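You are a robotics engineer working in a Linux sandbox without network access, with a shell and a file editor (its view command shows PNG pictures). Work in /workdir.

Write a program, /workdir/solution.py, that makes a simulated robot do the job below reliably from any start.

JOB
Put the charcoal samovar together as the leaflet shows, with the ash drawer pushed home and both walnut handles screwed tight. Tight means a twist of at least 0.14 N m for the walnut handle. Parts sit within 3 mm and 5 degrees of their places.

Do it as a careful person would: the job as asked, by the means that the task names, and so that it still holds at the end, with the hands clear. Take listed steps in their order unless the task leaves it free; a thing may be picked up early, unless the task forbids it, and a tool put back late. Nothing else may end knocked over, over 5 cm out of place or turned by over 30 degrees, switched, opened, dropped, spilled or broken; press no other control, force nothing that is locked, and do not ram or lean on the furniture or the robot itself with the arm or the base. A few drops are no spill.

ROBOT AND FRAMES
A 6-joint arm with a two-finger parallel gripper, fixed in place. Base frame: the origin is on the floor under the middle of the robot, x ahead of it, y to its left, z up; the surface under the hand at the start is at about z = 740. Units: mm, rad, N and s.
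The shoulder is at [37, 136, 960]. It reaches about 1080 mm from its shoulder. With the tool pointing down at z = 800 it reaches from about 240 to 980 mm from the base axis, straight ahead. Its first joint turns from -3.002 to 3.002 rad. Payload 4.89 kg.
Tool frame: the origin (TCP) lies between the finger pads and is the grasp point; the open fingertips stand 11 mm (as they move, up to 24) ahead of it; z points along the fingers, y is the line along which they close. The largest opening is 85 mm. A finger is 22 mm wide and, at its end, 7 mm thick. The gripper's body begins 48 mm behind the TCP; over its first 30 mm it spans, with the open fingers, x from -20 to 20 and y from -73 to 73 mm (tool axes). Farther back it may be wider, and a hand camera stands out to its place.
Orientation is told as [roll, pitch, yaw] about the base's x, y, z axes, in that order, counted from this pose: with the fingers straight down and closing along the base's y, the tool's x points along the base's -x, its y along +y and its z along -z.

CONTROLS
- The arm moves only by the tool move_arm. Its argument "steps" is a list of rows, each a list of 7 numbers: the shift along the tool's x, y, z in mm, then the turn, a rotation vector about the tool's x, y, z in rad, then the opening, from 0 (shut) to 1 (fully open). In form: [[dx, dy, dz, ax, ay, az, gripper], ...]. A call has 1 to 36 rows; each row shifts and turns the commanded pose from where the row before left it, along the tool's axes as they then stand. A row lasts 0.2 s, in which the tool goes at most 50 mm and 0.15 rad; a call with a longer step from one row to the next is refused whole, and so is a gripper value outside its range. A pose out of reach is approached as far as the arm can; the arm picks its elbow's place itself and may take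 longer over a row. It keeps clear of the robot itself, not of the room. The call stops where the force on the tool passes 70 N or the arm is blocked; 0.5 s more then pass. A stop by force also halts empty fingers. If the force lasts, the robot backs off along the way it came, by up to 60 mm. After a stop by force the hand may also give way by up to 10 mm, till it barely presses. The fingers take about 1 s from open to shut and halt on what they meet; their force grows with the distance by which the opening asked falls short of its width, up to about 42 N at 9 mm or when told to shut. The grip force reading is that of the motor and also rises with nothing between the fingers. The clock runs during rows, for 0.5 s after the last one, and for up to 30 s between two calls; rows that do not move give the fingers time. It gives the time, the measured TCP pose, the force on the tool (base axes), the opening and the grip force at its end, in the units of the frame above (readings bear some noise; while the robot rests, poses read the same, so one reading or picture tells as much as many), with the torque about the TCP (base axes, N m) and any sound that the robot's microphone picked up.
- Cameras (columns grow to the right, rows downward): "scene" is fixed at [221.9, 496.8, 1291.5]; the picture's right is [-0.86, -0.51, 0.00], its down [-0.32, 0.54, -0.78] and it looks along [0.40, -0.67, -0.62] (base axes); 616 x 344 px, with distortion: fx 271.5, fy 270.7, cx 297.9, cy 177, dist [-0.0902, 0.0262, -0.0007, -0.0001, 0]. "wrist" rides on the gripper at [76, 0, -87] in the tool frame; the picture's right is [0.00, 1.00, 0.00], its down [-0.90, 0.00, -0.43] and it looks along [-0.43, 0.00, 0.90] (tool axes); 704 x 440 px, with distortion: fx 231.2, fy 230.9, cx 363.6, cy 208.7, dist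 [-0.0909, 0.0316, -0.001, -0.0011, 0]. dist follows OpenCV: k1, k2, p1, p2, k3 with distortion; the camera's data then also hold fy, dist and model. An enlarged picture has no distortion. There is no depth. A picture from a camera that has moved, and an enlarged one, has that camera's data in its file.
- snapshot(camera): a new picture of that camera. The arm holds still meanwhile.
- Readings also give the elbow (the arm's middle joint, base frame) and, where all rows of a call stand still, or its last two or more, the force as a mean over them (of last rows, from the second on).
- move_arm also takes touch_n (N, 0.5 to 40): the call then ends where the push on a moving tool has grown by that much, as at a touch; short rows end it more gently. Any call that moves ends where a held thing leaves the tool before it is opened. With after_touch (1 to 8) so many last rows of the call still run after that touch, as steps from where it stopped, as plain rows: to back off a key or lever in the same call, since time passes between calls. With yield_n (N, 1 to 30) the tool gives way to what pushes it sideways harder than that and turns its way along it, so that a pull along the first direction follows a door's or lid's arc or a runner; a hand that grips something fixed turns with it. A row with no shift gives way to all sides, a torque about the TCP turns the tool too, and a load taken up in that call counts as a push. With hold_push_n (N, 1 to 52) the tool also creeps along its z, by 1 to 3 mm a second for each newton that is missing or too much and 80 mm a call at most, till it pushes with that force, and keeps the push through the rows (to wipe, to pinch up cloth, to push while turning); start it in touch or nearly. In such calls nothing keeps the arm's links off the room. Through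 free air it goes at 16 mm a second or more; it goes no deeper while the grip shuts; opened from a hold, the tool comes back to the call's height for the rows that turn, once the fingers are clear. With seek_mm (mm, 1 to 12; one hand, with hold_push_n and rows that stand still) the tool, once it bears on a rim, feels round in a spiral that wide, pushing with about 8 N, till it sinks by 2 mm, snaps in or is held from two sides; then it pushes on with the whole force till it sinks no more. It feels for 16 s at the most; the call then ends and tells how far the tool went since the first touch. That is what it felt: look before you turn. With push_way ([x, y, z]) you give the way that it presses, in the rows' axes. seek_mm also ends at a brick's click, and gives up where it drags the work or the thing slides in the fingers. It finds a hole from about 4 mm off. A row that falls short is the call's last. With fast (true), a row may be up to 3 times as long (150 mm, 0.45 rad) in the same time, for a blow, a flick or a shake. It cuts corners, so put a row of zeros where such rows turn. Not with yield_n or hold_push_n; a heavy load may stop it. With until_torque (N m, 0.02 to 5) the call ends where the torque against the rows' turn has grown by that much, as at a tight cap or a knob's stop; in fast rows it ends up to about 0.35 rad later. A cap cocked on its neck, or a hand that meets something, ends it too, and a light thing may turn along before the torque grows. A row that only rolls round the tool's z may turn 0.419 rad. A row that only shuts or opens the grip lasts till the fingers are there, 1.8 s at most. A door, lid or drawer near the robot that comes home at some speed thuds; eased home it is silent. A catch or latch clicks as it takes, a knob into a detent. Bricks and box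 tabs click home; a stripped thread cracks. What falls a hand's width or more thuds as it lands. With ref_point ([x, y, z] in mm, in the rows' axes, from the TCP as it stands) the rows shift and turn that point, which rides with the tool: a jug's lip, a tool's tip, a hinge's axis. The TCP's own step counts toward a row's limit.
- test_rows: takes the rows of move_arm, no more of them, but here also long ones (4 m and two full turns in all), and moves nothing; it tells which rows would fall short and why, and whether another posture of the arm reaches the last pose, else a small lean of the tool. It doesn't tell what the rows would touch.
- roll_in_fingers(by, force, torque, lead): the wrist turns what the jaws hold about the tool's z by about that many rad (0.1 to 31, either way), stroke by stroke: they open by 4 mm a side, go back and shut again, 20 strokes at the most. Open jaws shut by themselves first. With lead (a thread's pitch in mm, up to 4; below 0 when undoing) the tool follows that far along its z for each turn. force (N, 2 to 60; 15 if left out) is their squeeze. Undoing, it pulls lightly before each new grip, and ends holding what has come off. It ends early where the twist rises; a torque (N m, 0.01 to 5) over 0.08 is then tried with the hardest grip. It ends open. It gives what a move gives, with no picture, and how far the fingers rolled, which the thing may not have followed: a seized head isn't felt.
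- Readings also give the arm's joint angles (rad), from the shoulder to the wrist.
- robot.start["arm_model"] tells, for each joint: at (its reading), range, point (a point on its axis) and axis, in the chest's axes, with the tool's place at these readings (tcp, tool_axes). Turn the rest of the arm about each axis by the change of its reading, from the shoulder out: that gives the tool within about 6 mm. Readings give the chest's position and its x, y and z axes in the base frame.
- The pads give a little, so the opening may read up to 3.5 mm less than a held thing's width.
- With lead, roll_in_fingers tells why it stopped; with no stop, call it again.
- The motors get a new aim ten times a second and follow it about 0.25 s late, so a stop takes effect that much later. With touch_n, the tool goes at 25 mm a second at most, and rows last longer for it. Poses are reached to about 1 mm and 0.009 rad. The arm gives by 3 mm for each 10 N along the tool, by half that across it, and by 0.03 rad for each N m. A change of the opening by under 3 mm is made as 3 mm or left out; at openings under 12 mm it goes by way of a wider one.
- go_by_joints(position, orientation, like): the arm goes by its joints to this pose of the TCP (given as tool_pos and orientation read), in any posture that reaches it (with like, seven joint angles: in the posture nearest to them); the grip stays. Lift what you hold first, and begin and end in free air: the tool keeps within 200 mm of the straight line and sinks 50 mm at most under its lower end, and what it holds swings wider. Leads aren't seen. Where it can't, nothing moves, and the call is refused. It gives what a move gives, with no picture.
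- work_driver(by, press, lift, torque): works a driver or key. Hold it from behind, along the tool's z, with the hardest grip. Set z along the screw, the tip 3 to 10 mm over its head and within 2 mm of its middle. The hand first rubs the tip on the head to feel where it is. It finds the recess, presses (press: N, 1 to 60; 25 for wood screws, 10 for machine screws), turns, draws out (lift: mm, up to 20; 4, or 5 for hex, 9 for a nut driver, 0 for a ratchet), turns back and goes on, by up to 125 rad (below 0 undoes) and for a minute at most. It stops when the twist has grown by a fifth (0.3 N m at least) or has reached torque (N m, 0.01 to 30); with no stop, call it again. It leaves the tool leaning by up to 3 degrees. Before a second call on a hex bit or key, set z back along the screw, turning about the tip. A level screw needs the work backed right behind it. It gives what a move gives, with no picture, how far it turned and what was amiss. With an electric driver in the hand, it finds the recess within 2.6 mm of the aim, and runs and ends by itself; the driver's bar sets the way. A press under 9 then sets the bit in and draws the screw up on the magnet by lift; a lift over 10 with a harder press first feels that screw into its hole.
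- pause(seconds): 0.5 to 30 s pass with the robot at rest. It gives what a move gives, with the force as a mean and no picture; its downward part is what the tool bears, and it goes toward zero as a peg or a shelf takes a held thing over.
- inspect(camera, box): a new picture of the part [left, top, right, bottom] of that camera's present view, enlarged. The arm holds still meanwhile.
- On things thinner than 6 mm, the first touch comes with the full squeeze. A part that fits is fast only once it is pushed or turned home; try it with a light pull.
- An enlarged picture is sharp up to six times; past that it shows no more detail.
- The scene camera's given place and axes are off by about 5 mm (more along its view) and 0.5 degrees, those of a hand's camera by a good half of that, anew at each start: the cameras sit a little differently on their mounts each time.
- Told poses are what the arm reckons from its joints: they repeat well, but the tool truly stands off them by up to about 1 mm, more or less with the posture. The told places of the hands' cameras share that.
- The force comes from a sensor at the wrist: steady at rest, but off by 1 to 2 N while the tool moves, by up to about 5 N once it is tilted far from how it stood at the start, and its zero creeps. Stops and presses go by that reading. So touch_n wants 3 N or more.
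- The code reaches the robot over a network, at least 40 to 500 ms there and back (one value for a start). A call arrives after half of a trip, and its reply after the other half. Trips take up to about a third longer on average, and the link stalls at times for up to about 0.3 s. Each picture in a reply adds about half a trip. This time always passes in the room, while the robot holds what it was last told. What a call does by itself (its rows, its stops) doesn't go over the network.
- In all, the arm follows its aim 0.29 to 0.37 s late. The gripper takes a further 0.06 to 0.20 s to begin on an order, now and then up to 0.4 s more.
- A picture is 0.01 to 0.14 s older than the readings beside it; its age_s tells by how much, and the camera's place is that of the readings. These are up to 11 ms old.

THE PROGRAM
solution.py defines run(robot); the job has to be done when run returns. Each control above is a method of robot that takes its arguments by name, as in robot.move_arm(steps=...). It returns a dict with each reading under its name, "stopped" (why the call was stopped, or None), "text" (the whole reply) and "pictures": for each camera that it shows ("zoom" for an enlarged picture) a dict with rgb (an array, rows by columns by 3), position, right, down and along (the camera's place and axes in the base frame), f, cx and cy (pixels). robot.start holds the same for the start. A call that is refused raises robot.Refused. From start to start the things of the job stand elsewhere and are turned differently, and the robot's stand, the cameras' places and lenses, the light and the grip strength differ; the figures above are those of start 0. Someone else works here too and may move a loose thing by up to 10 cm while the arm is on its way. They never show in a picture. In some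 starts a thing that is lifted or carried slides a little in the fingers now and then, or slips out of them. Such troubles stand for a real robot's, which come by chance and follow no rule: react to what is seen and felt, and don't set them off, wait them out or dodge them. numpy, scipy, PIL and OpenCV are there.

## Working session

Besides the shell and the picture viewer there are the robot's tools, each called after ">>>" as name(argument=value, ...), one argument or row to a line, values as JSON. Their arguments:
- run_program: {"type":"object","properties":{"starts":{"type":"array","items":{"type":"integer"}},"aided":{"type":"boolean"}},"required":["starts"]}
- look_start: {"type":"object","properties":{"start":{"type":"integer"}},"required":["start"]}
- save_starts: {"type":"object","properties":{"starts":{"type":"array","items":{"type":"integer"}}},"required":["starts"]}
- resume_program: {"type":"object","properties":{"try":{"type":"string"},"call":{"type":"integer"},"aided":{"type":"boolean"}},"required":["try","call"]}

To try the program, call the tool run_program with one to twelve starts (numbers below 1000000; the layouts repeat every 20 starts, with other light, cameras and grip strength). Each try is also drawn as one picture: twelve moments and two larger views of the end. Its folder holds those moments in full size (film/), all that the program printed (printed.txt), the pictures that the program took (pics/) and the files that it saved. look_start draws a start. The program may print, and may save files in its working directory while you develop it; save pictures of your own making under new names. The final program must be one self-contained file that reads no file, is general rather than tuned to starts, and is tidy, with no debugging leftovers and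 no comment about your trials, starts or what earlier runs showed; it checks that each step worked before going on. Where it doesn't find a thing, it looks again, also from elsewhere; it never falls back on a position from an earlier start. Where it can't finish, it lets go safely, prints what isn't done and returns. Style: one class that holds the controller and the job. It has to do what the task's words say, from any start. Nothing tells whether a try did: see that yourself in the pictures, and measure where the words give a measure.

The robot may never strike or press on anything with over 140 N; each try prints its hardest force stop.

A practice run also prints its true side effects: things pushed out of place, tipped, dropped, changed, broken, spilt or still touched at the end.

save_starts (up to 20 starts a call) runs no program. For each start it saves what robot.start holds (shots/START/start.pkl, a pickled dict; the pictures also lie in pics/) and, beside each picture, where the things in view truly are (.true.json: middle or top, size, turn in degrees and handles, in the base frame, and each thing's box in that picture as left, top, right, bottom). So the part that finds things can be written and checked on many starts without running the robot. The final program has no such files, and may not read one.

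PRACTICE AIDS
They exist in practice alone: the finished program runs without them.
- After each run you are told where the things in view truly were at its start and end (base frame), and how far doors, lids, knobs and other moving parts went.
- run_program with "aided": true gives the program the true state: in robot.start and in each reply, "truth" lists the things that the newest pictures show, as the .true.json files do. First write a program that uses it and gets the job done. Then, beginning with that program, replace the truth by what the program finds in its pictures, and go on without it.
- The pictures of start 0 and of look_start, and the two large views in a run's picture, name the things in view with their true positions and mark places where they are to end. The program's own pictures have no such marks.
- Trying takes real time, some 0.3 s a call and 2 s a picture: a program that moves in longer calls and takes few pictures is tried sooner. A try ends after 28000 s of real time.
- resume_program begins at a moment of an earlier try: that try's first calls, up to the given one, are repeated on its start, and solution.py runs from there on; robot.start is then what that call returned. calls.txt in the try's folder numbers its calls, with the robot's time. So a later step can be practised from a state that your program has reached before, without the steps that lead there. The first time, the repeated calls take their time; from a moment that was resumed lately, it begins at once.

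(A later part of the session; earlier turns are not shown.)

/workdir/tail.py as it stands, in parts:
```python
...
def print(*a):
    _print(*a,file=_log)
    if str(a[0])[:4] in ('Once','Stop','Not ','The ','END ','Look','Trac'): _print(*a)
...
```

```bash
cd /workdir; for s in 6 9 17; do echo == $s; grep -n "DROP\|PICK\|Once\|Stopped\|SEATED\|END\|Look" runs/022_start$s/log.txt | cut -c1-170; done
```

```text
== 6
37:PICK ash drawer [407.1, -352.3, 743.1] tilt 0.00 cost 0.89 open 38 [ 1.54  0.47 -0.01] -> [ 0.79  0.33 -0.33]
46:Once DROP at row 13 of 22
48:Once more: the ash drawer slipped.
54:PICK ash drawer [522.3, -223.6, 757.0] tilt 1.57 cost 1.58 open 41 [-1.54 -0.55 -0.02] -> [-1.57  0.    0.87]
77:PICK ash drawer [565.9, -359.8, 769.1] tilt 0.71 cost 3.39 open 48 [-2.1  -0.13 -0.63] -> [-0.79 -0.11 -0.11]
82:Once more: the ash drawer is no longer there.
90:PICK ash drawer [562.6, -353.0, 751.9] tilt 0.40 cost 2.71 open 39 [-1.94  0.13  0.35] -> [-0.79 -0.11 -0.11]
95:Once more: the ash drawer lies otherwise than it seemed.
99:PICK ash drawer [560.3, -355.0, 760.8] tilt 0.41 cost 2.33 open 48 [-1.93  0.01  0.39] -> [-0.79 -0.22 -0.22]
122:PICK ash drawer [427.3, -416.7, 743.1] tilt 0.00 cost 0.29 open 48 [-0.78 -0.   -0.  ] -> [-0.79  0.    0.  ]
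145:PICK ash drawer [425.8, -414.4, 743.1] tilt 0.00 cost 0.73 open 48 [-0.78 -0.33 -0.33] -> [-0.79 -0.33 -0.33]
168:PICK ash drawer [425.0, -414.5, 743.1] tilt 0.00 cost 0.73 open 48 [-0.79  0.33  0.33] -> [-0.79  0.33  0.33]
178:Once more: the ash drawer slipped.
184:PICK ash drawer [418.9, -408.2, 743.1] tilt 0.00 cost 0.28 open 48 [-0.77 -0.    0.  ] -> [-0.79  0.    0.  ]
207:PICK ash drawer [425.6, -415.3, 743.1] tilt 0.00 cost 0.76 open 48 [ 2.37  0.   -0.  ] -> [2.36 0.   0.  ]
226:Stopped step: the ash drawer could not be fitted
230:PICK drip bowl [412.0, 298.7, 743.1] tilt 0.00 cost 0.76 open 78 [2.36 0.44 0.44] -> [-0.   -0.   -0.63]
239:Once DROP at row 17 of 30
241:Once more: the drip bowl slipped.
248:PICK drip bowl [472.3, 80.3, 750.7] tilt 0.62 cost 0.52 open 78 [-1.56 -0.01 -0.  ] -> [-0.   -0.   -0.63]
272:SEATED True drip bowl off [0.5, -0.2, -0.8] [-0.    -0.008  0.   ]
276:PICK tap key [485.1, -441.4, 743.1] tilt 0.00 cost 0.06 open 54 [-0.02 -0.   -0.16] -> [ 0.    0.   -0.16]
285:Once DROP at row 21 of 30
287:Once more: the tap key slipped.
293:PICK tap key [523.0, -187.6, 752.2] tilt 1.74 cost 0.96 open 32 [ 2.67 -0.02  0.02] -> [-0.   -0.    0.16]
317:PICK tap key [452.6, -336.6, 756.1] tilt 1.73 cost 0.60 open 23 [ 0.04 -0.1  -0.01] -> [-0.   -0.    0.16]
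340:PICK tap key [449.8, -337.3, 755.9] tilt 1.72 cost 0.62 open 32 [ 0.01 -0.1  -0.31] -> [-0.   -0.   -0.16]
363:PICK tap key [452.6, -340.3, 756.8] tilt 1.76 cost 0.24 open 32 [ 0.01  0.04 -0.03] -> [-0.   -0.    0.16]
386:PICK tap key [513.3, -328.1, 756.5] tilt 1.75 cost 0.62 open 32 [-0.01  0.03 -0.17] -> [-0.  0.  0.]
409:PICK tap key [512.7, -328.9, 757.0] tilt 1.77 cost 1.55 open 23 [-0.02  0.06  0.43] -> [-0.   -0.    0.63]
432:PICK tap key [573.4, -356.5, 756.2] tilt 1.74 cost 1.13 open 32 [ 0.   -0.09  0.3 ] -> [ 0.   -0.    0.47]
455:PICK tap key [573.0, -356.7, 756.1] tilt 1.73 cost 0.60 open 32 [ 0.   -0.1  -0.32] -> [-0.   -0.   -0.16]
478:PICK tap key [527.6, -329.0, 756.4] tilt 1.75 cost 1.16 open 32 [0.01 0.09 0.3 ] -> [ 0.   -0.    0.47]
496:Stopped step: the tap key could not be fitted
499:PICK walnut handle [486.4, -358.3, 755.2] tilt 1.52 cost 5.20 open 34 [-1.33  0.62 -0.23] -> [-0.79 -0.67 -0.67]
508:Once DROP at row 12 of 21
510:Once more: the walnut handle slipped.
514:PICK walnut handle [481.1, -279.8, 756.3] tilt 1.56 cost 1.83 open 49 [ 0.37  0.27 -0.73] -> [0.   0.   0.79]
523:Once DROP at row 13 of 20
525:Once more: the walnut handle slipped.
531:PICK walnut handle [469.7, -285.1, 743.1] tilt 0.00 cost 0.05 open 49 [-0.  0.  0.] -> [-0.78 -0.    0.  ]
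554:SEATED True walnut handle off [0.3, 0.4, -0.2] [ 0.001 -0.001 -0.   ]
558:PICK walnut handle [521.0, -365.7, 757.0] tilt 1.58 cost 1.20 open 49 [-1.05 -0.4  -0.23] -> [3.14 0.   0.46]
581:PICK walnut handle [511.5, -296.0, 756.2] tilt 1.56 cost 1.71 open 49 [-0.02 -0.   -0.77] -> [0.   0.   0.79]
603:PICK walnut handle [489.7, -297.5, 743.1] tilt 0.00 cost 0.05 open 49 [ 0.01 -0.    0.  ] -> [-0.79  0.    0.  ]
626:SEATED True walnut handle off [-0.3, 0.2, 0.4] [-0.004  0.001  0.   ]
629:END clock 1701.0 cpu 972.968654293 MB 305
== 9
38:PICK ash drawer [428.2, -301.3, 745.2] tilt 0.00 cost 0.90 open 38 [ 1.56  0.47 -0.01] -> [ 0.78  0.33 -0.33]
47:Once DROP at row 14 of 21
49:Once more: the ash drawer slipped.
55:PICK ash drawer [528.1, -185.3, 758.0] tilt 0.32 cost 1.53 open 48 [ 0.8  -0.3  -0.12] -> [1.57 0.   0.  ]
78:PICK ash drawer [536.8, -334.5, 745.1] tilt 0.00 cost 0.52 open 48 [-1.57  0.   -0.  ] -> [-1.57  0.    0.  ]
101:PICK ash drawer [536.6, -334.8, 745.1] tilt 0.00 cost 0.53 open 48 [ 1.58 -0.   -0.  ] -> [1.57 0.   0.  ]
124:PICK ash drawer [536.8, -334.9, 745.1] tilt 0.00 cost 0.52 open 48 [-1.57  0.    0.  ] -> [-1.57  0.    0.  ]
147:PICK ash drawer [536.9, -334.8, 745.1] tilt 0.00 cost 0.53 open 48 [ 1.58 -0.   -0.  ] -> [1.57 0.   0.  ]
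170:PICK ash drawer [537.1, -335.2, 745.1] tilt 0.00 cost 2.09 open 48 [-1.56 -0.47 -0.01] -> [-1.57 -0.47  0.  ]
193:PICK ash drawer [536.8, -336.0, 745.1] tilt 0.00 cost 2.09 open 48 [ 1.58 -0.47 -0.  ] -> [ 1.57 -0.47  0.  ]
216:PICK ash drawer [536.9, -335.2, 745.1] tilt 0.00 cost 2.09 open 48 [ 1.56 -0.47  0.  ] -> [ 1.57 -0.47  0.  ]
239:PICK ash drawer [536.5, -335.1, 745.1] tilt 0.00 cost 2.09 open 48 [-1.58 -0.47  0.  ] -> [-1.57 -0.47  0.  ]
249:Once more: the ash drawer slipped.
250:Stopped step: the ash drawer could not be fitted
253:PICK drip bowl [393.4, 337.9, 745.2] tilt 0.00 cost 0.59 open 78 [ 0.53  0.32 -0.54] -> [-0.   -0.   -0.63]
262:Once DROP at row 22 of 30
264:Once more: the drip bowl slipped.
270:PICK drip bowl [500.2, 75.8, 741.1] tilt 0.00 cost 0.05 open 78 [-0.    0.   -0.63] -> [-0.   -0.   -0.63]
294:SEATED True drip bowl off [0.8, -1.1, -0.4] [-0.003 -0.006 -0.   ]
298:PICK tap key [506.6, -389.5, 745.1] tilt 0.00 cost 0.06 open 54 [-0.   -0.   -0.16] -> [ 0.    0.   -0.16]
307:Once DROP at row 16 of 29
309:Once more: the tap key slipped.
342:PICK tap key [556.5, -175.3, 747.2] tilt 1.30 cost 1.91 open 19 [-1.66  0.27 -0.02] -> [ 0.   -0.87 -0.  ]
365:PICK tap key [574.3, -209.9, 759.5] tilt 1.70 cost 1.37 open 77 [ 1.53  0.07 -0.13] -> [ 1.57 -0.31  0.  ]
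374:Once more: the arm stopped: stopped in row 1: the held thing left the tool; the commanded pose is now the measured one.
377:PICK tap key [572.9, -212.7, 759.4] tilt 1.78 cost 0.80 open 32 [-0.06  0.12 -0.37] -> [-0.   -0.   -0.16]
400:PICK tap key [470.7, -376.4, 758.2] tilt 1.73 cost 0.24 open 32 [ 0.03 -0.04 -0.01] -> [-0.   -0.    0.16]
423:PICK tap key [466.7, -376.0, 758.5] tilt 1.75 cost 1.09 open 54 [ 0.01 -0.05 -0.02] -> [-0.   -0.    0.16]
445:PICK tap key [463.9, -377.6, 757.7] tilt 1.72 cost 0.68 open 32 [-0.01  0.12 -0.3 ] -> [-0.   -0.   -0.16]
467:PICK tap key [460.3, -378.0, 757.7] tilt 1.71 cost 0.58 open 32 [-0.   0.1 -0.3] -> [-0.   -0.   -0.16]
490:PICK tap key [471.0, -377.7, 758.3] tilt 1.74 cost 0.24 open 32 [-0.   -0.04 -0.01] -> [-0.   -0.    0.16]
513:PICK tap key [467.1, -375.8, 758.3] tilt 1.74 cost 1.16 open 54 [ 0.03 -0.06 -0.01] -> [-0.   -0.    0.16]
523:Once more: the tap key slipped.
524:Stopped step: the tap key could not be fitted
527:PICK walnut handle [500.7, -232.4, 758.6] tilt 1.57 cost 2.59 open 49 [ 0.45  0.24 -0.76] -> [0.   0.   0.79]
536:Once DROP at row 12 of 21
538:Once more: the walnut handle slipped.
541:PICK walnut handle [491.8, -322.4, 759.0] tilt 1.58 cost 2.50 open 49 [-0.07  0.06 -0.8 ] -> [ 0.79 -0.56  0.56]
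550:Once DROP at row 17 of 21
552:Once more: the walnut handle slipped.
558:PICK walnut handle [461.3, -335.8, 745.1] tilt 0.00 cost 0.05 open 49 [-0.  0.  0.] -> [-0.78  0.    0.  ]
586:SEATED True walnut handle off [-0.3, 0.2, 0.7] [ 0.005 -0.003  0.   ]
591:PICK walnut handle [474.4, -230.6, 758.7] tilt 1.57 cost 1.80 open 49 [-0.2  -0.13 -0.62] -> [ 0.79 -0.67  0.67]
613:PICK walnut handle [444.8, -365.9, 745.2] tilt 0.00 cost 0.05 open 49 [-0.01 -0.    0.  ] -> [0.78 0.01 0.  ]
637:SEATED True walnut handle off [-0.2, -0.6, 0.0] [-0.002 -0.007  0.   ]
640:END clock 1972.8 cpu 1280.25397228 MB 325
== 17
39:PICK ash drawer [569.7, -407.4, 744.0] tilt 0.00 cost 0.90 open 38 [ 1.57  0.47 -0.  ] -> [ 0.78  0.33 -0.33]
48:Once DROP at row 18 of 22
50:Once more: the ash drawer slipped.
56:PICK ash drawer [724.8, -223.2, 746.4] tilt 0.40 cost 1.97 open 48 [0.47 0.45 0.  ] -> [ 1.57  0.16 -0.  ]
79:PICK ash drawer [590.4, -365.1, 744.1] tilt 0.00 cost 0.90 open 38 [ 1.57  0.47 -0.  ] -> [ 0.78  0.33 -0.33]
108:SEATED True ash drawer off [-0.8, -1.8, -0.1] [ 0.002  0.01  -0.006]
112:PICK drip bowl [554.5, 257.6, 744.1] tilt 0.00 cost 0.75 open 78 [ 0.28  0.13 -0.45] -> [-0.   -0.   -0.47]
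121:Once DROP at row 19 of 31
123:Once more: the drip bowl slipped.
129:PICK drip bowl [634.0, 7.0, 740.0] tilt 0.00 cost 0.37 open 78 [ 1.05  0.54 -0.31] -> [-0.   -0.   -0.63]
153:SEATED True drip bowl off [0.2, 0.4, -0.6] [ 0.005 -0.004 -0.   ]
157:PICK tap key [649.8, -494.0, 744.0] tilt 0.00 cost 0.06 open 54 [-0.01 -0.   -0.16] -> [-0.    0.   -0.16]
166:Once DROP at row 24 of 30
168:Once more: the tap key slipped.
180:PICK tap key [611.3, -265.8, 754.1] tilt 1.77 cost 3.39 open 17 [-2.86 -0.28  0.62] -> [-0.    0.   -0.47]
203:PICK tap key [613.2, -363.5, 757.0] tilt 1.73 cost 0.42 open 32 [ 0.   -0.08 -0.16] -> [-0.  0.  0.]
225:PICK tap key [614.2, -363.5, 757.3] tilt 1.74 cost 0.56 open 32 [ 0.01 -0.09 -0.33] -> [-0.    0.   -0.16]
248:PICK tap key [613.9, -441.7, 757.4] tilt 1.75 cost 0.48 open 32 [-0.02  0.09 -0.18] -> [-0.  0.  0.]
270:PICK tap key [613.9, -438.3, 757.4] tilt 1.75 cost 0.94 open 32 [-0.01 -0.09 -0.33] -> [-0.    0.   -0.16]
293:PICK tap key [613.8, -442.1, 757.6] tilt 1.76 cost 0.80 open 32 [-0.01  0.1   0.13] -> [-0.    0.    0.31]
316:PICK tap key [733.8, -338.0, 757.3] tilt 1.74 cost 0.66 open 32 [-0.06  0.09 -0.34] -> [-0.    0.   -0.16]
339:PICK tap key [734.1, -334.8, 757.4] tilt 1.75 cost 0.78 open 32 [-0.03 -0.09  0.14] -> [-0.    0.    0.31]
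362:PICK tap key [735.0, -334.1, 757.6] tilt 1.76 cost 0.47 open 32 [-0.03 -0.1  -0.03] -> [-0.    0.    0.16]
380:Stopped step: the tap key could not be fitted
383:PICK walnut handle [649.8, -404.4, 744.0] tilt 0.00 cost 0.06 open 49 [-0.03 -0.    0.  ] -> [0.78 0.   0.  ]
392:Once DROP at row 17 of 23
394:Once more: the walnut handle slipped.
397:PICK walnut handle [649.6, -329.3, 744.0] tilt 0.00 cost 0.05 open 49 [0. 0. 0.] -> [0.78 0.   0.  ]
406:Once DROP at row 11 of 21
408:Once more: the walnut handle slipped.
430:PICK walnut handle [638.6, -238.7, 753.9] tilt 1.58 cost 2.06 open 40 [-0.11  0.12  0.63] -> [-0.    0.   -0.94]
452:PICK walnut handle [605.2, -349.4, 744.0] tilt 0.00 cost 0.05 open 49 [-0.01 -0.    0.  ] -> [0.78 0.   0.  ]
480:SEATED True walnut handle off [0.2, -0.3, 0.2] [ 0.001  0.006 -0.   ]
564:PICK walnut handle [758.4, -340.5, 757.6] tilt 1.57 cost 3.20 open 49 [ 1.56  0.   -0.26] -> [ 0.  0. -0.]
586:PICK walnut handle [656.3, -395.0, 757.5] tilt 1.57 cost 1.75 open 49 [ 0.   -0.01 -0.79] -> [0.   0.   0.79]
608:PICK walnut handle [603.8, -350.6, 744.0] tilt 0.00 cost 0.21 open 49 [ 0.52 -0.    0.  ] -> [0.78 0.   0.  ]
631:SEATED True walnut handle off [0.3, -0.5, -0.4] [ 0.002 -0.004 -0.   ]
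634:END clock 1652.5 cpu 548.256780835 MB 306
```

```bash
cd /workdir && for s in 12 18 1 3 15; do echo == $s; grep -n "DROP\|PICK\|Once\|Stopped\|SEATED\|END\|Look" runs/022_start$s/log.txt | cut -c1-170; done
```

```text
== 12
38:PICK ash drawer [410.2, -400.0, 744.4] tilt 0.00 cost 0.89 open 38 [ 1.55  0.47 -0.01] -> [ 0.79  0.33 -0.33]
47:Once DROP at row 17 of 22
49:Once more: the ash drawer slipped.
55:PICK ash drawer [563.0, -268.4, 749.7] tilt 0.42 cost 2.41 open 29 [ 0.9   0.03 -0.57] -> [ 0.79  0.33 -0.33]
87:SEATED True ash drawer off [-1.9, -2.1, -0.0] [0.    0.014 0.001]
92:PICK drip bowl [393.3, 251.1, 744.4] tilt 0.00 cost 0.77 open 78 [2.37 0.44 0.45] -> [ 0.    0.   -0.63]
101:Once DROP at row 22 of 31
103:Once more: the drip bowl slipped.
109:PICK drip bowl [502.2, -54.1, 740.4] tilt 0.00 cost 0.13 open 78 [-0.26 -0.16 -0.61] -> [ 0.    0.   -0.63]
133:SEATED True drip bowl off [0.4, -0.0, -0.3] [-0.005 -0.005 -0.   ]
137:PICK tap key [488.1, -488.8, 744.4] tilt 0.00 cost 0.06 open 54 [-0.03 -0.   -0.16] -> [ 0.    0.   -0.16]
146:Once DROP at row 20 of 30
148:Once more: the tap key slipped.
170:PICK tap key [562.8, -209.1, 763.5] tilt 1.66 cost 0.79 open 32 [-1.2  -0.05 -0.12] -> [-0.  0.  0.]
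193:PICK tap key [516.1, -328.0, 758.0] tilt 1.76 cost 0.34 open 32 [-0.01 -0.06 -0.19] -> [-0.  0.  0.]
216:PICK tap key [516.5, -329.1, 757.7] tilt 1.75 cost 0.43 open 32 [ 0.   -0.06 -0.33] -> [-0.   -0.   -0.16]
239:PICK tap key [454.7, -372.0, 757.6] tilt 1.74 cost 0.35 open 32 [ 0.01 -0.06 -0.17] -> [-0.  0.  0.]
262:PICK tap key [451.9, -371.0, 757.4] tilt 1.73 cost 0.38 open 32 [ 0.   -0.07 -0.16] -> [-0.  0.  0.]
285:PICK tap key [453.5, -432.7, 757.7] tilt 1.74 cost 0.33 open 32 [-0.01 -0.06 -0.17] -> [-0.  0.  0.]
307:PICK tap key [454.0, -432.7, 757.6] tilt 1.74 cost 1.14 open 54 [-0.01 -0.06 -0.01] -> [-0.   -0.    0.16]
329:PICK tap key [453.6, -436.0, 758.9] tilt 1.79 cost 0.69 open 32 [-0.04  0.1  -0.38] -> [-0.   -0.   -0.16]
352:PICK tap key [454.0, -435.7, 758.3] tilt 1.77 cost 2.17 open 32 [-0.07  0.05 -0.83] -> [ 0.   -0.   -0.63]
370:Stopped step: the tap key could not be fitted
373:PICK walnut handle [429.0, -302.4, 744.4] tilt 0.00 cost 0.06 open 49 [ 0.03 -0.    0.  ] -> [-0.78  0.   -0.  ]
382:Once DROP at row 20 of 24
384:Once more: the walnut handle slipped.
387:PICK walnut handle [490.0, -399.2, 744.4] tilt 0.00 cost 0.05 open 49 [ 0.01 -0.   -0.  ] -> [-0.78  0.   -0.  ]
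396:Once DROP at row 14 of 22
398:Once more: the walnut handle slipped.
404:PICK walnut handle [640.6, -271.4, 740.4] tilt 0.00 cost 0.05 open 49 [-0.  0.  0.] -> [-0.78  0.   -0.  ]
415:Once more: something is in the way.
427:PICK walnut handle [638.7, -268.9, 740.4] tilt 0.00 cost 0.44 open 49 [ 1.3 -0.  -0. ] -> [-0.78  0.   -0.  ]
438:Once more: something is in the way.
450:PICK walnut handle [638.8, -267.3, 740.4] tilt 0.00 cost 0.06 open 49 [ 0.01  0.   -0.  ] -> [-0.78  0.   -0.  ]
461:Once more: something is in the way.
473:PICK walnut handle [639.7, -267.2, 740.4] tilt 0.00 cost 0.92 open 49 [ 2.89  0.   -0.  ] -> [-0.78  0.   -0.  ]
485:Once more: something is in the way.
497:PICK walnut handle [639.9, -267.2, 740.4] tilt 0.00 cost 0.44 open 49 [ 1.3  0.  -0. ] -> [-0.78  0.   -0.  ]
508:Once more: something is in the way.
520:PICK walnut handle [638.6, -266.0, 740.4] tilt 0.00 cost 0.92 open 49 [-2.88  0.   -0.  ] -> [-0.78  0.   -0.  ]
530:Once more: the fingers missed the walnut handle.
536:PICK walnut handle [638.7, -266.4, 740.4] tilt 0.00 cost 0.92 open 49 [2.88 0.   0.  ] -> [-0.78  0.   -0.  ]
548:Once more: something is in the way.
560:PICK walnut handle [639.0, -265.5, 740.4] tilt 0.00 cost 1.04 open 49 [ 0.53  0.   -0.  ] -> [-0.78  0.   -0.  ]
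571:Once more: something is in the way.
578:Stopped step: the walnut handle could not be fitted
584:PICK walnut handle [639.8, -263.9, 740.4] tilt 0.00 cost 0.21 open 49 [-0.52  0.   -0.  ] -> [-0.78  0.   -0.  ]
618:SEATED True walnut handle off [-0.5, 0.7, 1.5] [ 0.005 -0.006 -0.   ]
621:END clock 1610.2 cpu 536.052924166 MB 320
== 18
38:PICK ash drawer [470.5, -358.4, 741.8] tilt 0.00 cost 0.90 open 38 [1.57 0.47 0.  ] -> [ 0.79  0.33 -0.33]
47:Once DROP at row 14 of 22
49:Once more: the ash drawer slipped.
55:PICK ash drawer [584.1, -220.0, 742.2] tilt 0.07 cost 0.82 open 38 [ 1.01  0.33 -0.24] -> [ 0.79  0.33 -0.33]
79:SEATED True ash drawer off [-1.3, -1.2, -0.0] [-0.001  0.005  0.003]
84:PICK drip bowl [446.9, 300.2, 741.8] tilt 0.00 cost 0.74 open 78 [ 0.26  0.12 -0.46] -> [ 0.    0.   -0.47]
93:Once DROP at row 21 of 31
95:Once more: the drip bowl slipped.
101:PICK drip bowl [538.3, 25.6, 737.8] tilt 0.00 cost 0.05 open 78 [-0.    0.   -0.63] -> [ 0.    0.   -0.63]
130:SEATED True drip bowl off [0.1, -0.8, -0.6] [ 0.001 -0.005 -0.   ]
134:PICK tap key [550.4, -445.5, 741.8] tilt 0.00 cost 0.06 open 54 [ 0.    0.   -0.16] -> [ 0.    0.   -0.16]
143:Once DROP at row 16 of 30
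145:Once more: the tap key slipped.
151:PICK tap key [619.5, -223.8, 751.2] tilt 1.74 cost 2.04 open 54 [-1.93  0.14 -0.03] -> [ 0.   -0.    0.31]
173:PICK tap key [531.5, -391.8, 754.8] tilt 1.73 cost 0.41 open 32 [-0.02  0.08 -0.  ] -> [-0.   -0.    0.16]
196:PICK tap key [529.0, -391.2, 754.5] tilt 1.72 cost 1.22 open 54 [0.   0.08 0.01] -> [-0.   -0.    0.16]
206:Once more: the tap key slipped.
212:PICK tap key [525.1, -391.8, 755.0] tilt 1.74 cost 1.00 open 32 [-0.01  0.09 -0.48] -> [-0.   -0.   -0.31]
234:PICK tap key [520.5, -389.7, 753.5] tilt 1.68 cost 0.37 open 32 [ 0.01 -0.07 -0.11] -> [-0.  0.  0.]
257:PICK tap key [498.8, -332.3, 754.4] tilt 1.71 cost 0.41 open 32 [-0.02  0.08 -0.15] -> [-0.  0.  0.]
280:PICK tap key [500.3, -331.7, 754.5] tilt 1.72 cost 0.72 open 32 [0.01 0.08 0.17] -> [ 0.   -0.    0.31]
303:PICK tap key [531.7, -390.6, 754.5] tilt 1.72 cost 1.36 open 32 [0.01 0.08 0.01] -> [-0.   -0.    0.16]
326:PICK tap key [528.9, -391.5, 754.5] tilt 1.72 cost 1.23 open 54 [0.   0.08 0.01] -> [-0.   -0.    0.16]
343:Stopped step: the tap key could not be fitted
346:PICK walnut handle [551.6, -291.7, 755.2] tilt 1.57 cost 2.58 open 40 [-2.12  0.55 -0.3 ] -> [-0.    0.   -0.94]
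355:Once DROP at row 18 of 26
357:Once more: the walnut handle slipped.
360:PICK walnut handle [564.5, -345.9, 754.9] tilt 1.56 cost 0.63 open 49 [-0.93 -0.1  -0.15] -> [3.14 0.   0.17]
369:Once DROP at row 15 of 26
371:Once more: the walnut handle slipped.
377:PICK walnut handle [603.5, -342.6, 755.1] tilt 1.56 cost 2.44 open 40 [ 0.83  0.57 -0.53] -> [ 0.79 -0.56  0.56]
400:PICK walnut handle [581.1, -373.4, 741.8] tilt 0.00 cost 0.05 open 49 [-0.01  0.    0.  ] -> [-0.78  0.    0.  ]
405:Once more: the walnut handle is no longer there.
409:PICK walnut handle [531.8, -291.6, 756.0] tilt 1.59 cost 3.77 open 49 [-0.41  0.43  0.51] -> [-0.    0.   -0.94]
431:PICK walnut handle [531.7, -299.6, 741.8] tilt 0.00 cost 0.05 open 49 [0.01 0.   0.  ] -> [-0.78  0.    0.  ]
459:SEATED True walnut handle off [-0.4, -0.5, -0.4] [-0.001 -0.006  0.   ]
463:PICK walnut handle [496.2, -348.0, 741.8] tilt 0.00 cost 0.05 open 49 [-0.01  0.    0.  ] -> [-0.78  0.01  0.  ]
486:SEATED True walnut handle off [-0.8, -0.3, 0.1] [-0.001 -0.003 -0.   ]
489:END clock 1160.2 cpu 312.216556055 MB 307
== 1
39:PICK ash drawer [370.1, -258.4, 744.3] tilt 0.00 cost 0.90 open 38 [1.57 0.47 0.  ] -> [ 0.79  0.33 -0.33]
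48:Once DROP at row 17 of 22
50:Once more: the ash drawer slipped.
56:PICK ash drawer [541.0, -117.0, 742.3] tilt 0.04 cost 1.30 open 39 [ 0.76  0.29 -0.34] -> [ 0.79  0.33 -0.33]
66:Once more: the ash drawer slipped.
72:PICK ash drawer [523.7, -87.6, 757.0] tilt 1.52 cost 2.53 open 41 [ 0.9   0.29 -0.29] -> [-1.57 -0.    0.87]
95:PICK ash drawer [515.3, -263.8, 765.0] tilt 0.81 cost 5.94 open 32 [1.51 0.   0.76] -> [1.57 0.   0.76]
106:Once more: the fingers missed the ash drawer.
112:PICK ash drawer [485.5, -256.8, 764.3] tilt 0.33 cost 1.08 open 38 [-1.84 -0.14  0.01] -> [ 0.79  0.33 -0.33]
137:SEATED False ash drawer off [-2.0, -2.0, -0.0] [-0.003  0.016  0.002]
144:SEATED True ash drawer off [-0.1, -0.6, -0.4] [-0.   -0.   -0.01]
149:PICK drip bowl [359.5, 399.2, 744.4] tilt 0.00 cost 0.74 open 78 [ 0.26  0.12 -0.46] -> [-0.    0.   -0.47]
158:Once DROP at row 18 of 31
160:Once more: the drip bowl slipped.
166:PICK drip bowl [423.4, 179.8, 752.4] tilt 0.65 cost 0.53 open 78 [-1.59  0.02 -0.  ] -> [-0.26 -0.16 -0.61]
190:SEATED True drip bowl off [0.5, -0.3, -0.3] [-0.    -0.007 -0.   ]
194:PICK tap key [449.9, -345.2, 744.3] tilt 0.00 cost 0.06 open 54 [ 0.01  0.   -0.16] -> [ 0.    0.   -0.16]
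203:Once DROP at row 22 of 30
205:Once more: the tap key slipped.
228:PICK tap key [534.4, -23.7, 752.3] tilt 0.00 cost 1.13 open 54 [ 0.06  0.02 -0.31] -> [ 0.    0.   -0.31]
256:SEATED True tap key off [-0.2, -0.2, -0.6] [-0.003  0.012  0.013]
260:PICK walnut handle [449.8, -180.2, 744.3] tilt 0.00 cost 0.06 open 49 [0.02 0.   0.  ] -> [-0.78 -0.    0.  ]
269:Once DROP at row 16 of 21
271:Once more: the walnut handle slipped.
274:PICK walnut handle [397.1, -252.4, 757.8] tilt 1.57 cost 2.53 open 49 [ 0.25 -0.08  0.79] -> [-0.    0.   -0.79]
283:Once DROP at row 17 of 23
285:Once more: the walnut handle slipped.
291:PICK walnut handle [413.3, -250.7, 744.3] tilt 0.00 cost 0.05 open 49 [-0.  0.  0.] -> [-0.78 -0.    0.  ]
319:SEATED True walnut handle off [-0.1, -0.2, 0.5] [ 0.002 -0.003 -0.   ]
324:PICK walnut handle [461.4, -69.0, 754.2] tilt 1.58 cost 1.63 open 49 [-2.65  0.    0.01] -> [-0.   -0.   -0.01]
346:PICK walnut handle [456.2, -200.5, 757.8] tilt 1.57 cost 1.90 open 49 [-0.01 -0.   -0.47] -> [-1.57  1.1  -0.  ]
368:PICK walnut handle [433.6, -200.3, 744.3] tilt 0.00 cost 0.06 open 49 [ 0.01 -0.    0.  ] -> [0.79 0.   0.  ]
393:SEATED True walnut handle off [-0.4, 0.0, -0.7] [ 0.003  0.004 -0.   ]
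396:END clock 949.5 cpu 477.376882021 MB 328
== 3
38:PICK ash drawer [520.2, -407.5, 744.2] tilt 0.00 cost 0.90 open 38 [1.57 0.47 0.  ] -> [ 0.79  0.33 -0.33]
47:Once DROP at row 12 of 22
49:Once more: the ash drawer slipped.
55:PICK ash drawer [618.4, -301.4, 770.8] tilt 0.52 cost 0.97 open 38 [ 1.38 -0.05 -0.02] -> [ 0.79  0.33 -0.33]
79:SEATED True ash drawer off [-1.6, -2.1, -0.1] [0.001 0.012 0.006]
84:PICK drip bowl [521.2, 270.2, 744.2] tilt 0.00 cost 0.74 open 78 [ 0.26  0.12 -0.45] -> [ 0.    0.   -0.47]
93:Once DROP at row 19 of 31
95:Once more: the drip bowl slipped.
101:PICK drip bowl [589.3, 20.0, 740.2] tilt 0.00 cost 0.37 open 78 [ 1.05  0.54 -0.31] -> [ 0.    0.   -0.63]
125:SEATED True drip bowl off [0.4, -0.5, -0.5] [ 0.004 -0.005  0.   ]
130:PICK tap key [600.6, -494.3, 744.2] tilt 0.00 cost 0.06 open 54 [-0.01 -0.   -0.16] -> [ 0.    0.   -0.16]
139:Once DROP at row 22 of 30
141:Once more: the tap key slipped.
166:PICK tap key [681.8, -176.0, 752.2] tilt 0.00 cost 1.13 open 54 [ 0.06  0.02 -0.31] -> [ 0.    0.   -0.31]
194:SEATED True tap key off [-0.1, -0.3, -0.5] [ 0.004  0.007 -0.013]
198:PICK walnut handle [600.5, -329.7, 744.2] tilt 0.00 cost 0.06 open 49 [-0.02  0.   -0.  ] -> [-0.78  0.    0.  ]
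207:Once DROP at row 14 of 19
209:Once more: the walnut handle slipped.
212:PICK walnut handle [576.1, -405.2, 757.8] tilt 1.57 cost 2.69 open 49 [-1.36 -0.76 -0.23] -> [0.   0.   0.79]
221:Once DROP at row 17 of 22
223:Once more: the walnut handle slipped.
229:PICK walnut handle [571.9, -386.2, 744.2] tilt 0.00 cost 0.05 open 49 [-0.  0.  0.] -> [-0.78  0.    0.  ]
252:SEATED True walnut handle off [-0.5, -0.1, -0.1] [0.001 0.    0.   ]
259:PICK walnut handle [772.1, -236.5, 753.9] tilt 1.58 cost 2.61 open 49 [ 0.42  0.32 -0.71] -> [3.14 0.   0.78]
284:PICK walnut handle [621.6, -349.4, 757.7] tilt 1.57 cost 1.75 open 49 [-0.02 -0.   -0.79] -> [0.   0.   0.79]
306:PICK walnut handle [598.6, -349.6, 744.2] tilt 0.00 cost 0.06 open 49 [0.02 0.   0.  ] -> [-0.78  0.    0.  ]
329:SEATED True walnut handle off [-0.3, 0.3, 1.4] [-0.002 -0.002  0.   ]
332:END clock 808.3 cpu 414.335273472 MB 306
== 15
42:PICK ash drawer [369.4, -458.0, 743.1] tilt 0.00 cost 0.90 open 38 [ 1.56  0.47 -0.  ] -> [ 0.79  0.33 -0.33]
51:Once DROP at row 17 of 22
53:Once more: the ash drawer slipped.
59:PICK ash drawer [523.6, -283.2, 755.9] tilt 1.51 cost 2.34 open 41 [ 0.71  0.32 -0.47] -> [-0.79 -0.62  0.62]
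82:PICK ash drawer [394.4, -498.5, 743.0] tilt 0.00 cost 0.77 open 38 [-1.15 -0.43 -0.19] -> [ 0.79  0.33 -0.33]
111:SEATED True ash drawer off [-0.1, -0.5, 0.0] [ 0.    -0.006 -0.003]
116:PICK drip bowl [368.8, 185.0, 743.1] tilt 0.00 cost 1.08 open 78 [2.62 0.23 0.41] -> [-0.    0.   -0.47]
125:Once DROP at row 22 of 31
127:Once more: the drip bowl slipped.
133:PICK drip bowl [454.5, -95.3, 739.0] tilt 0.00 cost 0.21 open 78 [ 0.52  0.31 -0.54] -> [-0.    0.   -0.63]
157:SEATED True drip bowl off [0.1, -0.3, -0.9] [ 0.002 -0.006 -0.   ]
161:PICK tap key [449.5, -544.9, 743.0] tilt 0.00 cost 0.06 open 54 [-0.   -0.   -0.16] -> [ 0.    0.   -0.16]
170:Once DROP at row 26 of 30
172:Once more: the tap key slipped.
194:SEATED False tap key off [-1.7, 2.2, -1.1] [-0.058 -0.017 -0.142]
195:PICK tap key [545.7, -167.5, 813.7] tilt 0.06 cost 0.33 open 54 [-0.15  0.04 -0.14] -> [ 0.    0.   -0.16]
219:SEATED True tap key off [-0.7, -0.1, -0.4] [-0.004 -0.003 -0.005]
223:PICK walnut handle [449.2, -380.3, 743.0] tilt 0.00 cost 0.22 open 49 [0.55 0.   0.  ] -> [-0.78 -0.    0.  ]
232:Once DROP at row 11 of 21
234:Once more: the walnut handle slipped.
237:PICK walnut handle [412.5, -444.5, 756.7] tilt 1.58 cost 2.00 open 49 [ 0.65 -0.37  0.51] -> [-0.    0.   -0.94]
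246:Once DROP at row 16 of 20
248:Once more: the walnut handle slipped.
254:PICK walnut handle [427.4, -432.0, 743.0] tilt 0.00 cost 0.05 open 49 [-0.  0.  0.] -> [-0.78 -0.    0.  ]
277:SEATED True walnut handle off [0.1, 0.1, -0.2] [ 0.004 -0.003  0.   ]
284:PICK walnut handle [554.0, -327.5, 751.6] tilt 1.54 cost 0.60 open 49 [-1.61  0.18 -0.01] -> [0.   0.   0.18]
307:PICK walnut handle [455.2, -400.0, 756.4] tilt 1.57 cost 1.71 open 49 [-0.   -0.01 -0.78] -> [0.   0.   0.79]
329:PICK walnut handle [433.8, -399.6, 743.0] tilt 0.00 cost 0.05 open 49 [-0.01 -0.    0.  ] -> [0.78 0.   0.  ]
352:SEATED True walnut handle off [-0.4, 0.2, -0.2] [ 0.002 -0.004  0.   ]
355:END clock 885.1 cpu 319.179897395 MB 309
```

```bash
cd /workdir && sed -n 398,450p runs/022_start12/log.txt | cut -c1-330; grep -H "PICK tap key" runs/01[0-8]*/log.txt | grep -v "tilt 0.0" | cut -c1-170 | head -30
```

```text
Once more: the walnut handle slipped.
   #278 t1030 move_arm n13  [607.5, -249.5, 1013.5] [0.003, -0.3, -0.003] F[0.1, 0.7, 1.0] gap 85.3   
   #279 picture 73 f=386
      cpu 0.2 | amovar:l s0.86 e0.72 c0.72 d[0.5, 1.1, 2.1] t0/0 | tray:l s0.43 e0.93 c0.78 d[-0.1, 0.3, -4.3] t0/0 | drawer:s s0.40 e0.63 c0.84 d[-0.1, -1.3, 0.6] t1/0 | p bowl:s s0.96 e0.65 c0.94 d[1.4, 0.9, -0.0] t0/0 | e pipe:l s0.26 e0.85 c0.58 d[0.7, 0.2, 0.9] t0/0 |  crown:l s1.00 e0.91 c0.81 d[-0.5, 0.5, 0.4] t0/0
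   #280 t1034 move_arm n14  [625.6, -292.4, 1013.9] [0.0, -0.305, 0.797] F[-0.6, 0.2, 1.3] gap 85.3   
   #281 picture 74 f=385
PICK walnut handle [640.6, -271.4, 740.4] tilt 0.00 cost 0.05 open 49 [-0.  0.  0.] -> [-0.78  0.   -0.  ]
      cpu 10.2 | amovar:l s0.51 e0.74 c0.80 d[0.5, 1.1, 2.1] t0/0 | tray:l s0.45 e0.90 c0.75 d[-5.7, 576.9, -4.4] t0/0 | tray:l s0.39 e0.94 c0.86 d[-0.1, 0.3, -4.3] t0/0 | drawer:s s0.47 e0.62 c0.87 d[-0.1, -1.3, 0.6] t1/0 | p bowl:s s0.95 e0.69 c0.87 d[1.4, 0.9, -0.0] t0/0 | handle:l s1.00 e0.68 c0.30 d[-0.4, 0.6, 0.4] t0/0 | n
   #282 t1049 move_arm n14  [639.7, -272.1, 925.0] [-0.007, 0.0, 0.005] F[-0.1, 0.1, 0.9] gap 49.3   
   #283 t1054 move_arm n20 {'touch_n': 8} [640.5, -271.0, 836.5] [0.002, 0.0, -0.004] F[0.0, 0.4, 1.7] gap 49.3   
   #284 picture 75 f=791
      cpu 0.1 | tray:l s0.17 e0.67 c0.68 d[-0.1, 0.3, -4.3] t0/0 | handle:l s1.00 e0.78 c0.51 d[0.0, 1.3, 0.3] t0/0 |  crown:l s0.16 e0.69 c0.94 d[-0.1, 0.2, 0.4] t0/0
   #285 t1057 move_arm n4  [640.3, -269.9, 819.0] [0.004, 0.0, 0.005] F[-0.5, 0.3, 1.1] gap 49.3   
   #286 t1060 move_arm n8 {'touch_n': 6} [641.1, -271.3, 784.8] [0.004, 0.002, -0.003] F[-0.1, 0.9, 0.8] gap 49.3   
   #287 t1062 move_arm n2  [641.0, -271.3, 785.0] [-0.004, 0.002, -0.004] F[-0.3, 0.8, 0.8] gap 26.6   
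   #288 t1066 move_arm n17  [691.4, -227.0, 935.3] [-0.012, 0.01, -0.789] F[-9.6, 0.7, 5.3] gap 26.6   
   #289 t1068 move_arm n4 {'touch_n': 8} [692.4, -227.1, 935.1] [-0.01, 0.007, -0.789] F[-4.3, 1.0, 1.3] gap 26.6  stopped in row 3: the force on the tool changed by as much as was aske 
Once more: something is in the way.
   #290 t1069 move_arm n4 {'touch_n': 15} [692.8, -226.5, 944.2] [0.005, 0.005, -0.784] F[-3.3, 1.0, -0.8] gap 26.6   
   #291 t1072 move_arm n11  [642.4, -271.4, 906.2] [-0.003, -0.009, -0.784] F[-0.8, -0.3, 1.2] gap 26.6   
   #292 t1078 move_arm n20 {'touch_n': 8} [640.9, -270.9, 814.7] [-0.004, 0.005, -0.784] F[-0.6, 0.5, 1.2] gap 26.6   
   #293 t1080 move_arm n10 {'touch_n': 4} [640.7, -270.9, 785.4] [-0.004, 0.004, -0.784] F[0.2, -0.1, 2.3] gap 26.6  stopped in row 10: the force on the tool changed by as much as was ask 
   #294 t1082 move_arm n2  [640.7, -270.9, 785.3] [-0.004, 0.004, -0.784] F[-0.2, -0.1, 1.3] gap 49.3   
   #295 t1085 move_arm n9  [640.7, -271.0, 835.0] [-0.004, 0.004, -0.784] F[-0.1, 0.2, 1.1] gap 49.3   
   #296 t1089 move_arm n16  [617.3, -271.2, 943.2] [0.0, -0.304, 0.0] F[0.0, 0.6, 0.5] gap 85.3   
   #297 picture 76 f=481
      cpu 0.2 | amovar:l s0.41 e0.23 c0.80 d[-6.5, 11.1, 2.1] t0/0 | tray:l s0.32 e0.93 c0.83 d[-0.1, 0.3, -4.3] t0/0 | drawer:s s0.50 e0.24 c0.63 d[-11.1, 7.7, 0.6] t1/0 | p bowl:s s0.44 e0.12 c0.91 d[-5.6, 20.9, -0.0] t0/0 | handle:l s1.00 e0.79 c0.39 d[-0.3, -0.0, 0.4] t0/0 |  crown:l s1.00 e0.91 c0.83 d[-0.2, 0.3, 0.4] t0/0
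   #298 t1094 move_arm n14  [622.2, -286.3, 942.2] [0.003, -0.299, 0.796] F[-0.7, 0.6, 0.8] gap 85.3   
   #299 picture 77 f=483
PICK walnut handle [638.7, -268.9, 740.4] tilt 0.00 cost 0.44 open 49 [ 1.3 -0.  -0. ] -> [-0.78  0.   -0.  ]
      cpu 7.2 | amovar:l s0.32 e0.33 c0.84 d[-6.5, 11.1, 2.1] t0/0 | tray:l s0.31 e0.91 c0.82 d[-0.1, 0.3, -4.3] t0/0 | drawer:s s0.56 e0.28 c0.66 d[-11.1, 7.7, 0.6] t1/0 | p bowl:s s0.96 e0.24 c0.73 d[-5.6, 20.9, -0.0] t0/0 | handle:l s1.00 e0.72 c0.42 d[-0.3, 0.1, 0.4] t0/0 |  crown:l s0.76 e0.91 c0.89 d[-0.2, 0.3, 0.4] t0/0
   #300 t1106 move_arm n12  [638.6, -269.3, 925.4] [0.002, -0.002, 1.307] F[-0.5, 0.2, 0.7] gap 49.3   
   #301 t1110 move_arm n20 {'touch_n': 8} [639.2, -269.8, 834.5] [0.002, -0.002, 1.307] F[-0.7, -0.4, 1.1] gap 49.3   
   #302 picture 78 f=821
      cpu 0.1 | handle:l s1.00 e0.72 c0.47 d[-0.1, 0.4, 0.3] t0/0
   #303 t1113 move_arm n4  [638.4, -268.4, 819.5] [0.002, 0.007, 1.307] F[-0.3, 0.2, 1.1] gap 49.3   
   #304 t1116 move_arm n8 {'touch_n': 6} [638.8, -268.4, 784.9] [-0.005, -0.003, 1.298] F[-0.2, 0.3, 0.9] gap 49.3   
   #305 t1118 move_arm n2  [638.8, -268.4, 785.1] [-0.005, -0.003, 1.298] F[-0.4, 0.5, 1.2] gap 26.6   
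   #306 t1124 move_arm n25  [692.0, -226.9, 934.0] [-0.012, 0.0, -0.794] F[-8.6, -0.8, 3.3] gap 26.6   
   #307 t1125 move_arm n3 {'touch_n': 8} [692.3, -226.7, 933.2] [-0.012, -0.002, -0.796] F[-0.7, 0.0, 0.9] gap 26.6  stopped in row 3: the force on the tool changed by as much as was aske 
Once more: something is in the way.
   #308 t1127 move_arm n4 {'touch_n': 15} [692.7, -227.0, 943.9] [-0.012, -0.002, -0.794] F[0.0, 0.3, 0.5] gap 26.6   
   #309 t1130 move_arm n11  [638.7, -268.6, 904.8] [-0.012, -0.002, -0.794] F[0.1, 0.4, 0.7] gap 26.6   
   #310 t1135 move_arm n19 {'touch_n': 8} [639.5, -268.3, 814.4] [0.0, -0.002, -0.794] F[-0.1, 0.6, 1.2] gap 26.6   
   #311 t1138 move_arm n10 {'touch_n': 4} [639.7, -268.7, 784.5] [0.0, -0.002, -0.794] F[0.0, 0.5, 1.7] gap 26.6  stopped in row 10: the force on the tool changed by as much as was ask 
   #312 t1140 move_arm n2  [639.7, -268.7, 784.5] [0.0, -0.002, -0.794] F[0.0, 0.5, 1.5] gap 49.7   
   #313 t1142 move_arm n9  [639.4, -268.4, 834.2] [0.0, -0.002, -0.794] F[0.1, 0.7, 0.6] gap 49.7   
   #314 t1147 move_arm n16  [616.2, -268.6, 942.3] [0.004, -0.3, -0.005] F[0.2, 0.1, 0.8] gap 85.3   
   #315 picture 79 f=482
      cpu 0.2 | amovar:l s0.44 e0.22 c0.81 d[-5.5, 14.1, 2.1] t0/0 | tray:l s0.32 e0.92 c0.82 d[-0.1, 0.3, -4.3] t0/0 | drawer:s s0.50 e0.26 c0.64 d[-11.1, 9.7, 0.6] t1/0 | p bowl:s s0.50 e0.12 c0.86 d[-5.6, 25.9, -0.0] t0/0 | handle:l s1.00 e0.83 c0.51 d[-0.4, 0.7, 0.4] t0/0 |  crown:l s1.00 e0.91 c0.82 d[-0.1, 0.5, 0.4] t0/0
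   #316 t1151 move_arm n14  [622.5, -285.3, 942.9] [0.002, -0.3, 0.803] F[-0.4, 0.7, 0.9] gap 85.3   
   #317 picture 80 f=482
PICK walnut handle [638.8, -267.3, 740.4] tilt 0.00 cost 0.06 open 49 [ 0.01  0.   -0.  ] -> [-0.78  0.   -0.  ]
runs/017_start10/log.txt:PICK tap key [627.6, -396.8, 754.7] tilt 1.64 cost 3.41 open 45 [-2.16  0.7  -0.5 ] -> [ 0.    0.   -0.78]
```

```bash
cd /workdir && python - <<'EOF'
import glob,re
n=0
for f in sorted(glob.glob('runs/0[12]*/log.txt')):
    L=open(f).read().splitlines()
    n+=sum(l.startswith('PICK') for l in L)
    for i,l in enumerate(L):
        if ('slipped' in l or 'left the' in l) and l.startswith('Once') and not any('DROP' in x for x in L[i-3:i]):
            print(f[5:-8],l)
            for x in [x for x in L[i-6:i] if 'move_arm' in x][-2:]: print('      ',x[:200])
print(n)
EOF
```

```text
014_start3 Once more: the drip bowl slipped.
          #54 t196 move_arm n2  [513.6, 268.2, 776.6] [0.0, -0.63, 0.266] F[-1.2, -0.1, 1.8] gap 53.2   
          #55 t203 move_arm n31  [609.1, -120.3, 848.2] [0.002, -0.626, -0.002] F[-0.9, 0.0, 1.8] gap 33.2  stopped in row 30: the held thing left the tool; the commanded pose is 
015_start0 Once more: the tank lid slipped.
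          #161 t796 move_arm n2  [533.8, 322.3, 788.8] [-0.004, -0.002, 0.014] F[-1.0, 0.4, 0.2] gap 52.0   
          #162 t798 move_arm n29  [536.7, 315.9, 820.4] [0.005, 0.002, 0.016] F[0.0, -0.4, 0.3] gap 25.2  stopped in row 5: the held thing left the tool; the commanded pose is  
015_start1 Once more: the drip bowl slipped.
          #53 t195 move_arm n2  [353.2, 397.5, 778.4] [-0.004, -0.473, 0.263] F[-0.2, 0.5, 0.6] gap 53.6   
          #54 t196 move_arm n31  [352.6, 397.2, 843.4] [-0.002, -0.473, 0.263] F[-0.1, 0.1, 0.2] gap 32.8  stopped in row 5: the held thing left the tool; the commanded pose is  
016_start6 Once more: the drip bowl slipped.
          #83 t320 move_arm n2  [475.5, 35.6, 770.2] [0.004, -0.627, -0.524] F[2.7, -0.2, -1.4] gap 55.5   
          #84 t323 move_arm n14  [509.9, -69.4, 847.3] [0.003, -0.628, -0.005] F[2.7, 0.1, -1.4] gap 40.0  stopped in row 14: the held thing left the tool; the commanded pose is 
018_start47 Once more: the pierced crown slipped.
          #183 t755 move_arm n2  [640.7, -394.1, 780.3] [-0.007, 0.005, -0.023] F[0.3, -0.2, -0.8] gap 60.5   
          #184 t756 move_arm n25  [650.5, -368.2, 841.1] [-0.005, 0.007, -0.024] F[-0.5, 0.1, -0.2] gap 10.3  stopped in row 6: the held thing left the tool; the commanded pose is  
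018_start53 Once more: the drip bowl slipped.
          #72 t254 move_arm n30  [510.6, 31.3, 856.7] [-0.011, -0.478, 0.007] F[-0.6, 0.7, -0.3] gap 53.3   
          #73 t256 move_arm n13 {'touch_n': 8} [511.6, 30.6, 829.7] [-0.009, -0.477, 0.007] F[-0.8, 0.0, 0.6] gap 12.8  stopped in row 6: the held thing left the tool; the commanded pose is  
018_start53 Once more: the fire pipe slipped.
          #179 t833 move_arm n2  [559.2, -335.7, 879.5] [0.004, -0.003, -0.017] F[-0.3, -0.2, 0.8] gap 36.0   
          #180 t834 move_arm n30  [561.6, -329.9, 910.2] [0.002, -0.003, -0.017] F[-0.5, 0.2, -0.2] gap 0.0  stopped in row 5: the held thing left the tool; the commanded pose is  
018_start53 Once more: the fire pipe slipped.
          #190 t871 move_arm n2  [558.7, -334.8, 878.9] [-0.007, 0.002, -0.524] F[-0.6, -0.5, 0.0] gap 33.1   
          #191 t874 move_arm n30  [602.9, -216.1, 936.2] [-0.007, 0.004, -0.349] F[-0.6, -0.2, -0.1] gap 0.0  stopped in row 12: the held thing left the tool; the commanded pose is 
022_start1 Once more: the ash drawer slipped.
          #44 t184 move_arm n2  [553.0, -104.8, 772.5] [0.001, -0.473, 0.761] F[0.4, 0.3, 1.1] gap 28.0   
          #45 t185 move_arm n23  [549.2, -111.3, 831.3] [-0.001, -0.474, 0.763] F[0.6, 0.7, 0.9] gap 0.0  stopped in row 6: the held thing left the tool; the commanded pose is  
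022_start18 Once more: the tap key slipped.
          #137 t494 move_arm n2  [488.7, -393.7, 769.4] [0.103, -0.045, 0.012] F[0.3, 0.4, 2.6] gap 32.0   
          #138 t496 move_arm n9  [492.1, -391.9, 795.3] [0.023, 0.12, 0.009] F[0.0, 0.2, -0.2] gap 0.0  stopped in row 5: the held thing left the tool; the commanded pose is  
022_start6 Once more: the ash drawer slipped.
          #123 t572 move_arm n2  [415.1, -404.1, 770.9] [0.002, 0.47, -0.793] F[-0.7, 0.2, -0.7] gap 28.5   
          #124 t573 move_arm n10  [415.0, -404.5, 842.0] [0.002, 0.468, -0.793] F[-0.7, 0.3, -1.6] gap 0.0  stopped in row 5: the held thing left the tool; the commanded pose is  
022_start9 Once more: the ash drawer slipped.
          #179 t844 move_arm n2  [537.6, -310.1, 778.4] [0.003, -0.471, -1.581] F[0.3, -0.5, -0.4] gap 27.9   
          #180 t846 move_arm n13  [538.1, -310.1, 928.7] [0.002, -0.47, -1.582] F[0.2, -1.1, -1.1] gap 0.0  stopped in row 8: the held thing left the tool; the commanded pose is  
022_start9 Once more: the arm stopped: stopped in row 1: the held thing left the tool; the commanded pose is now the measured one.
          #263 t1322 move_arm n9 {'touch_n': 6} [544.2, -206.0, 774.2] [-0.215, 0.113, 1.462] F[-1.0, 0.7, -0.6] gap 76.8   
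          #264 t1324 move_arm n2  [543.9, -205.3, 780.2] [-0.222, 0.119, 1.462] F[-0.1, 0.3, -0.1] gap 4.0  stopped in row 1: the held thing left the tool; the commanded pose is  
022_start9 Once more: the tap key slipped.
          #372 t1716 move_arm n2  [429.0, -374.8, 773.1] [-0.142, -0.044, 0.01] F[-1.4, -0.3, -0.4] gap 32.0   
          #373 t1719 move_arm n14  [425.3, -273.0, 818.7] [-0.002, 0.152, 0.002] F[-1.3, -0.1, 0.5] gap 0.0  stopped in row 12: the held thing left the tool; the commanded pose is 
611
```

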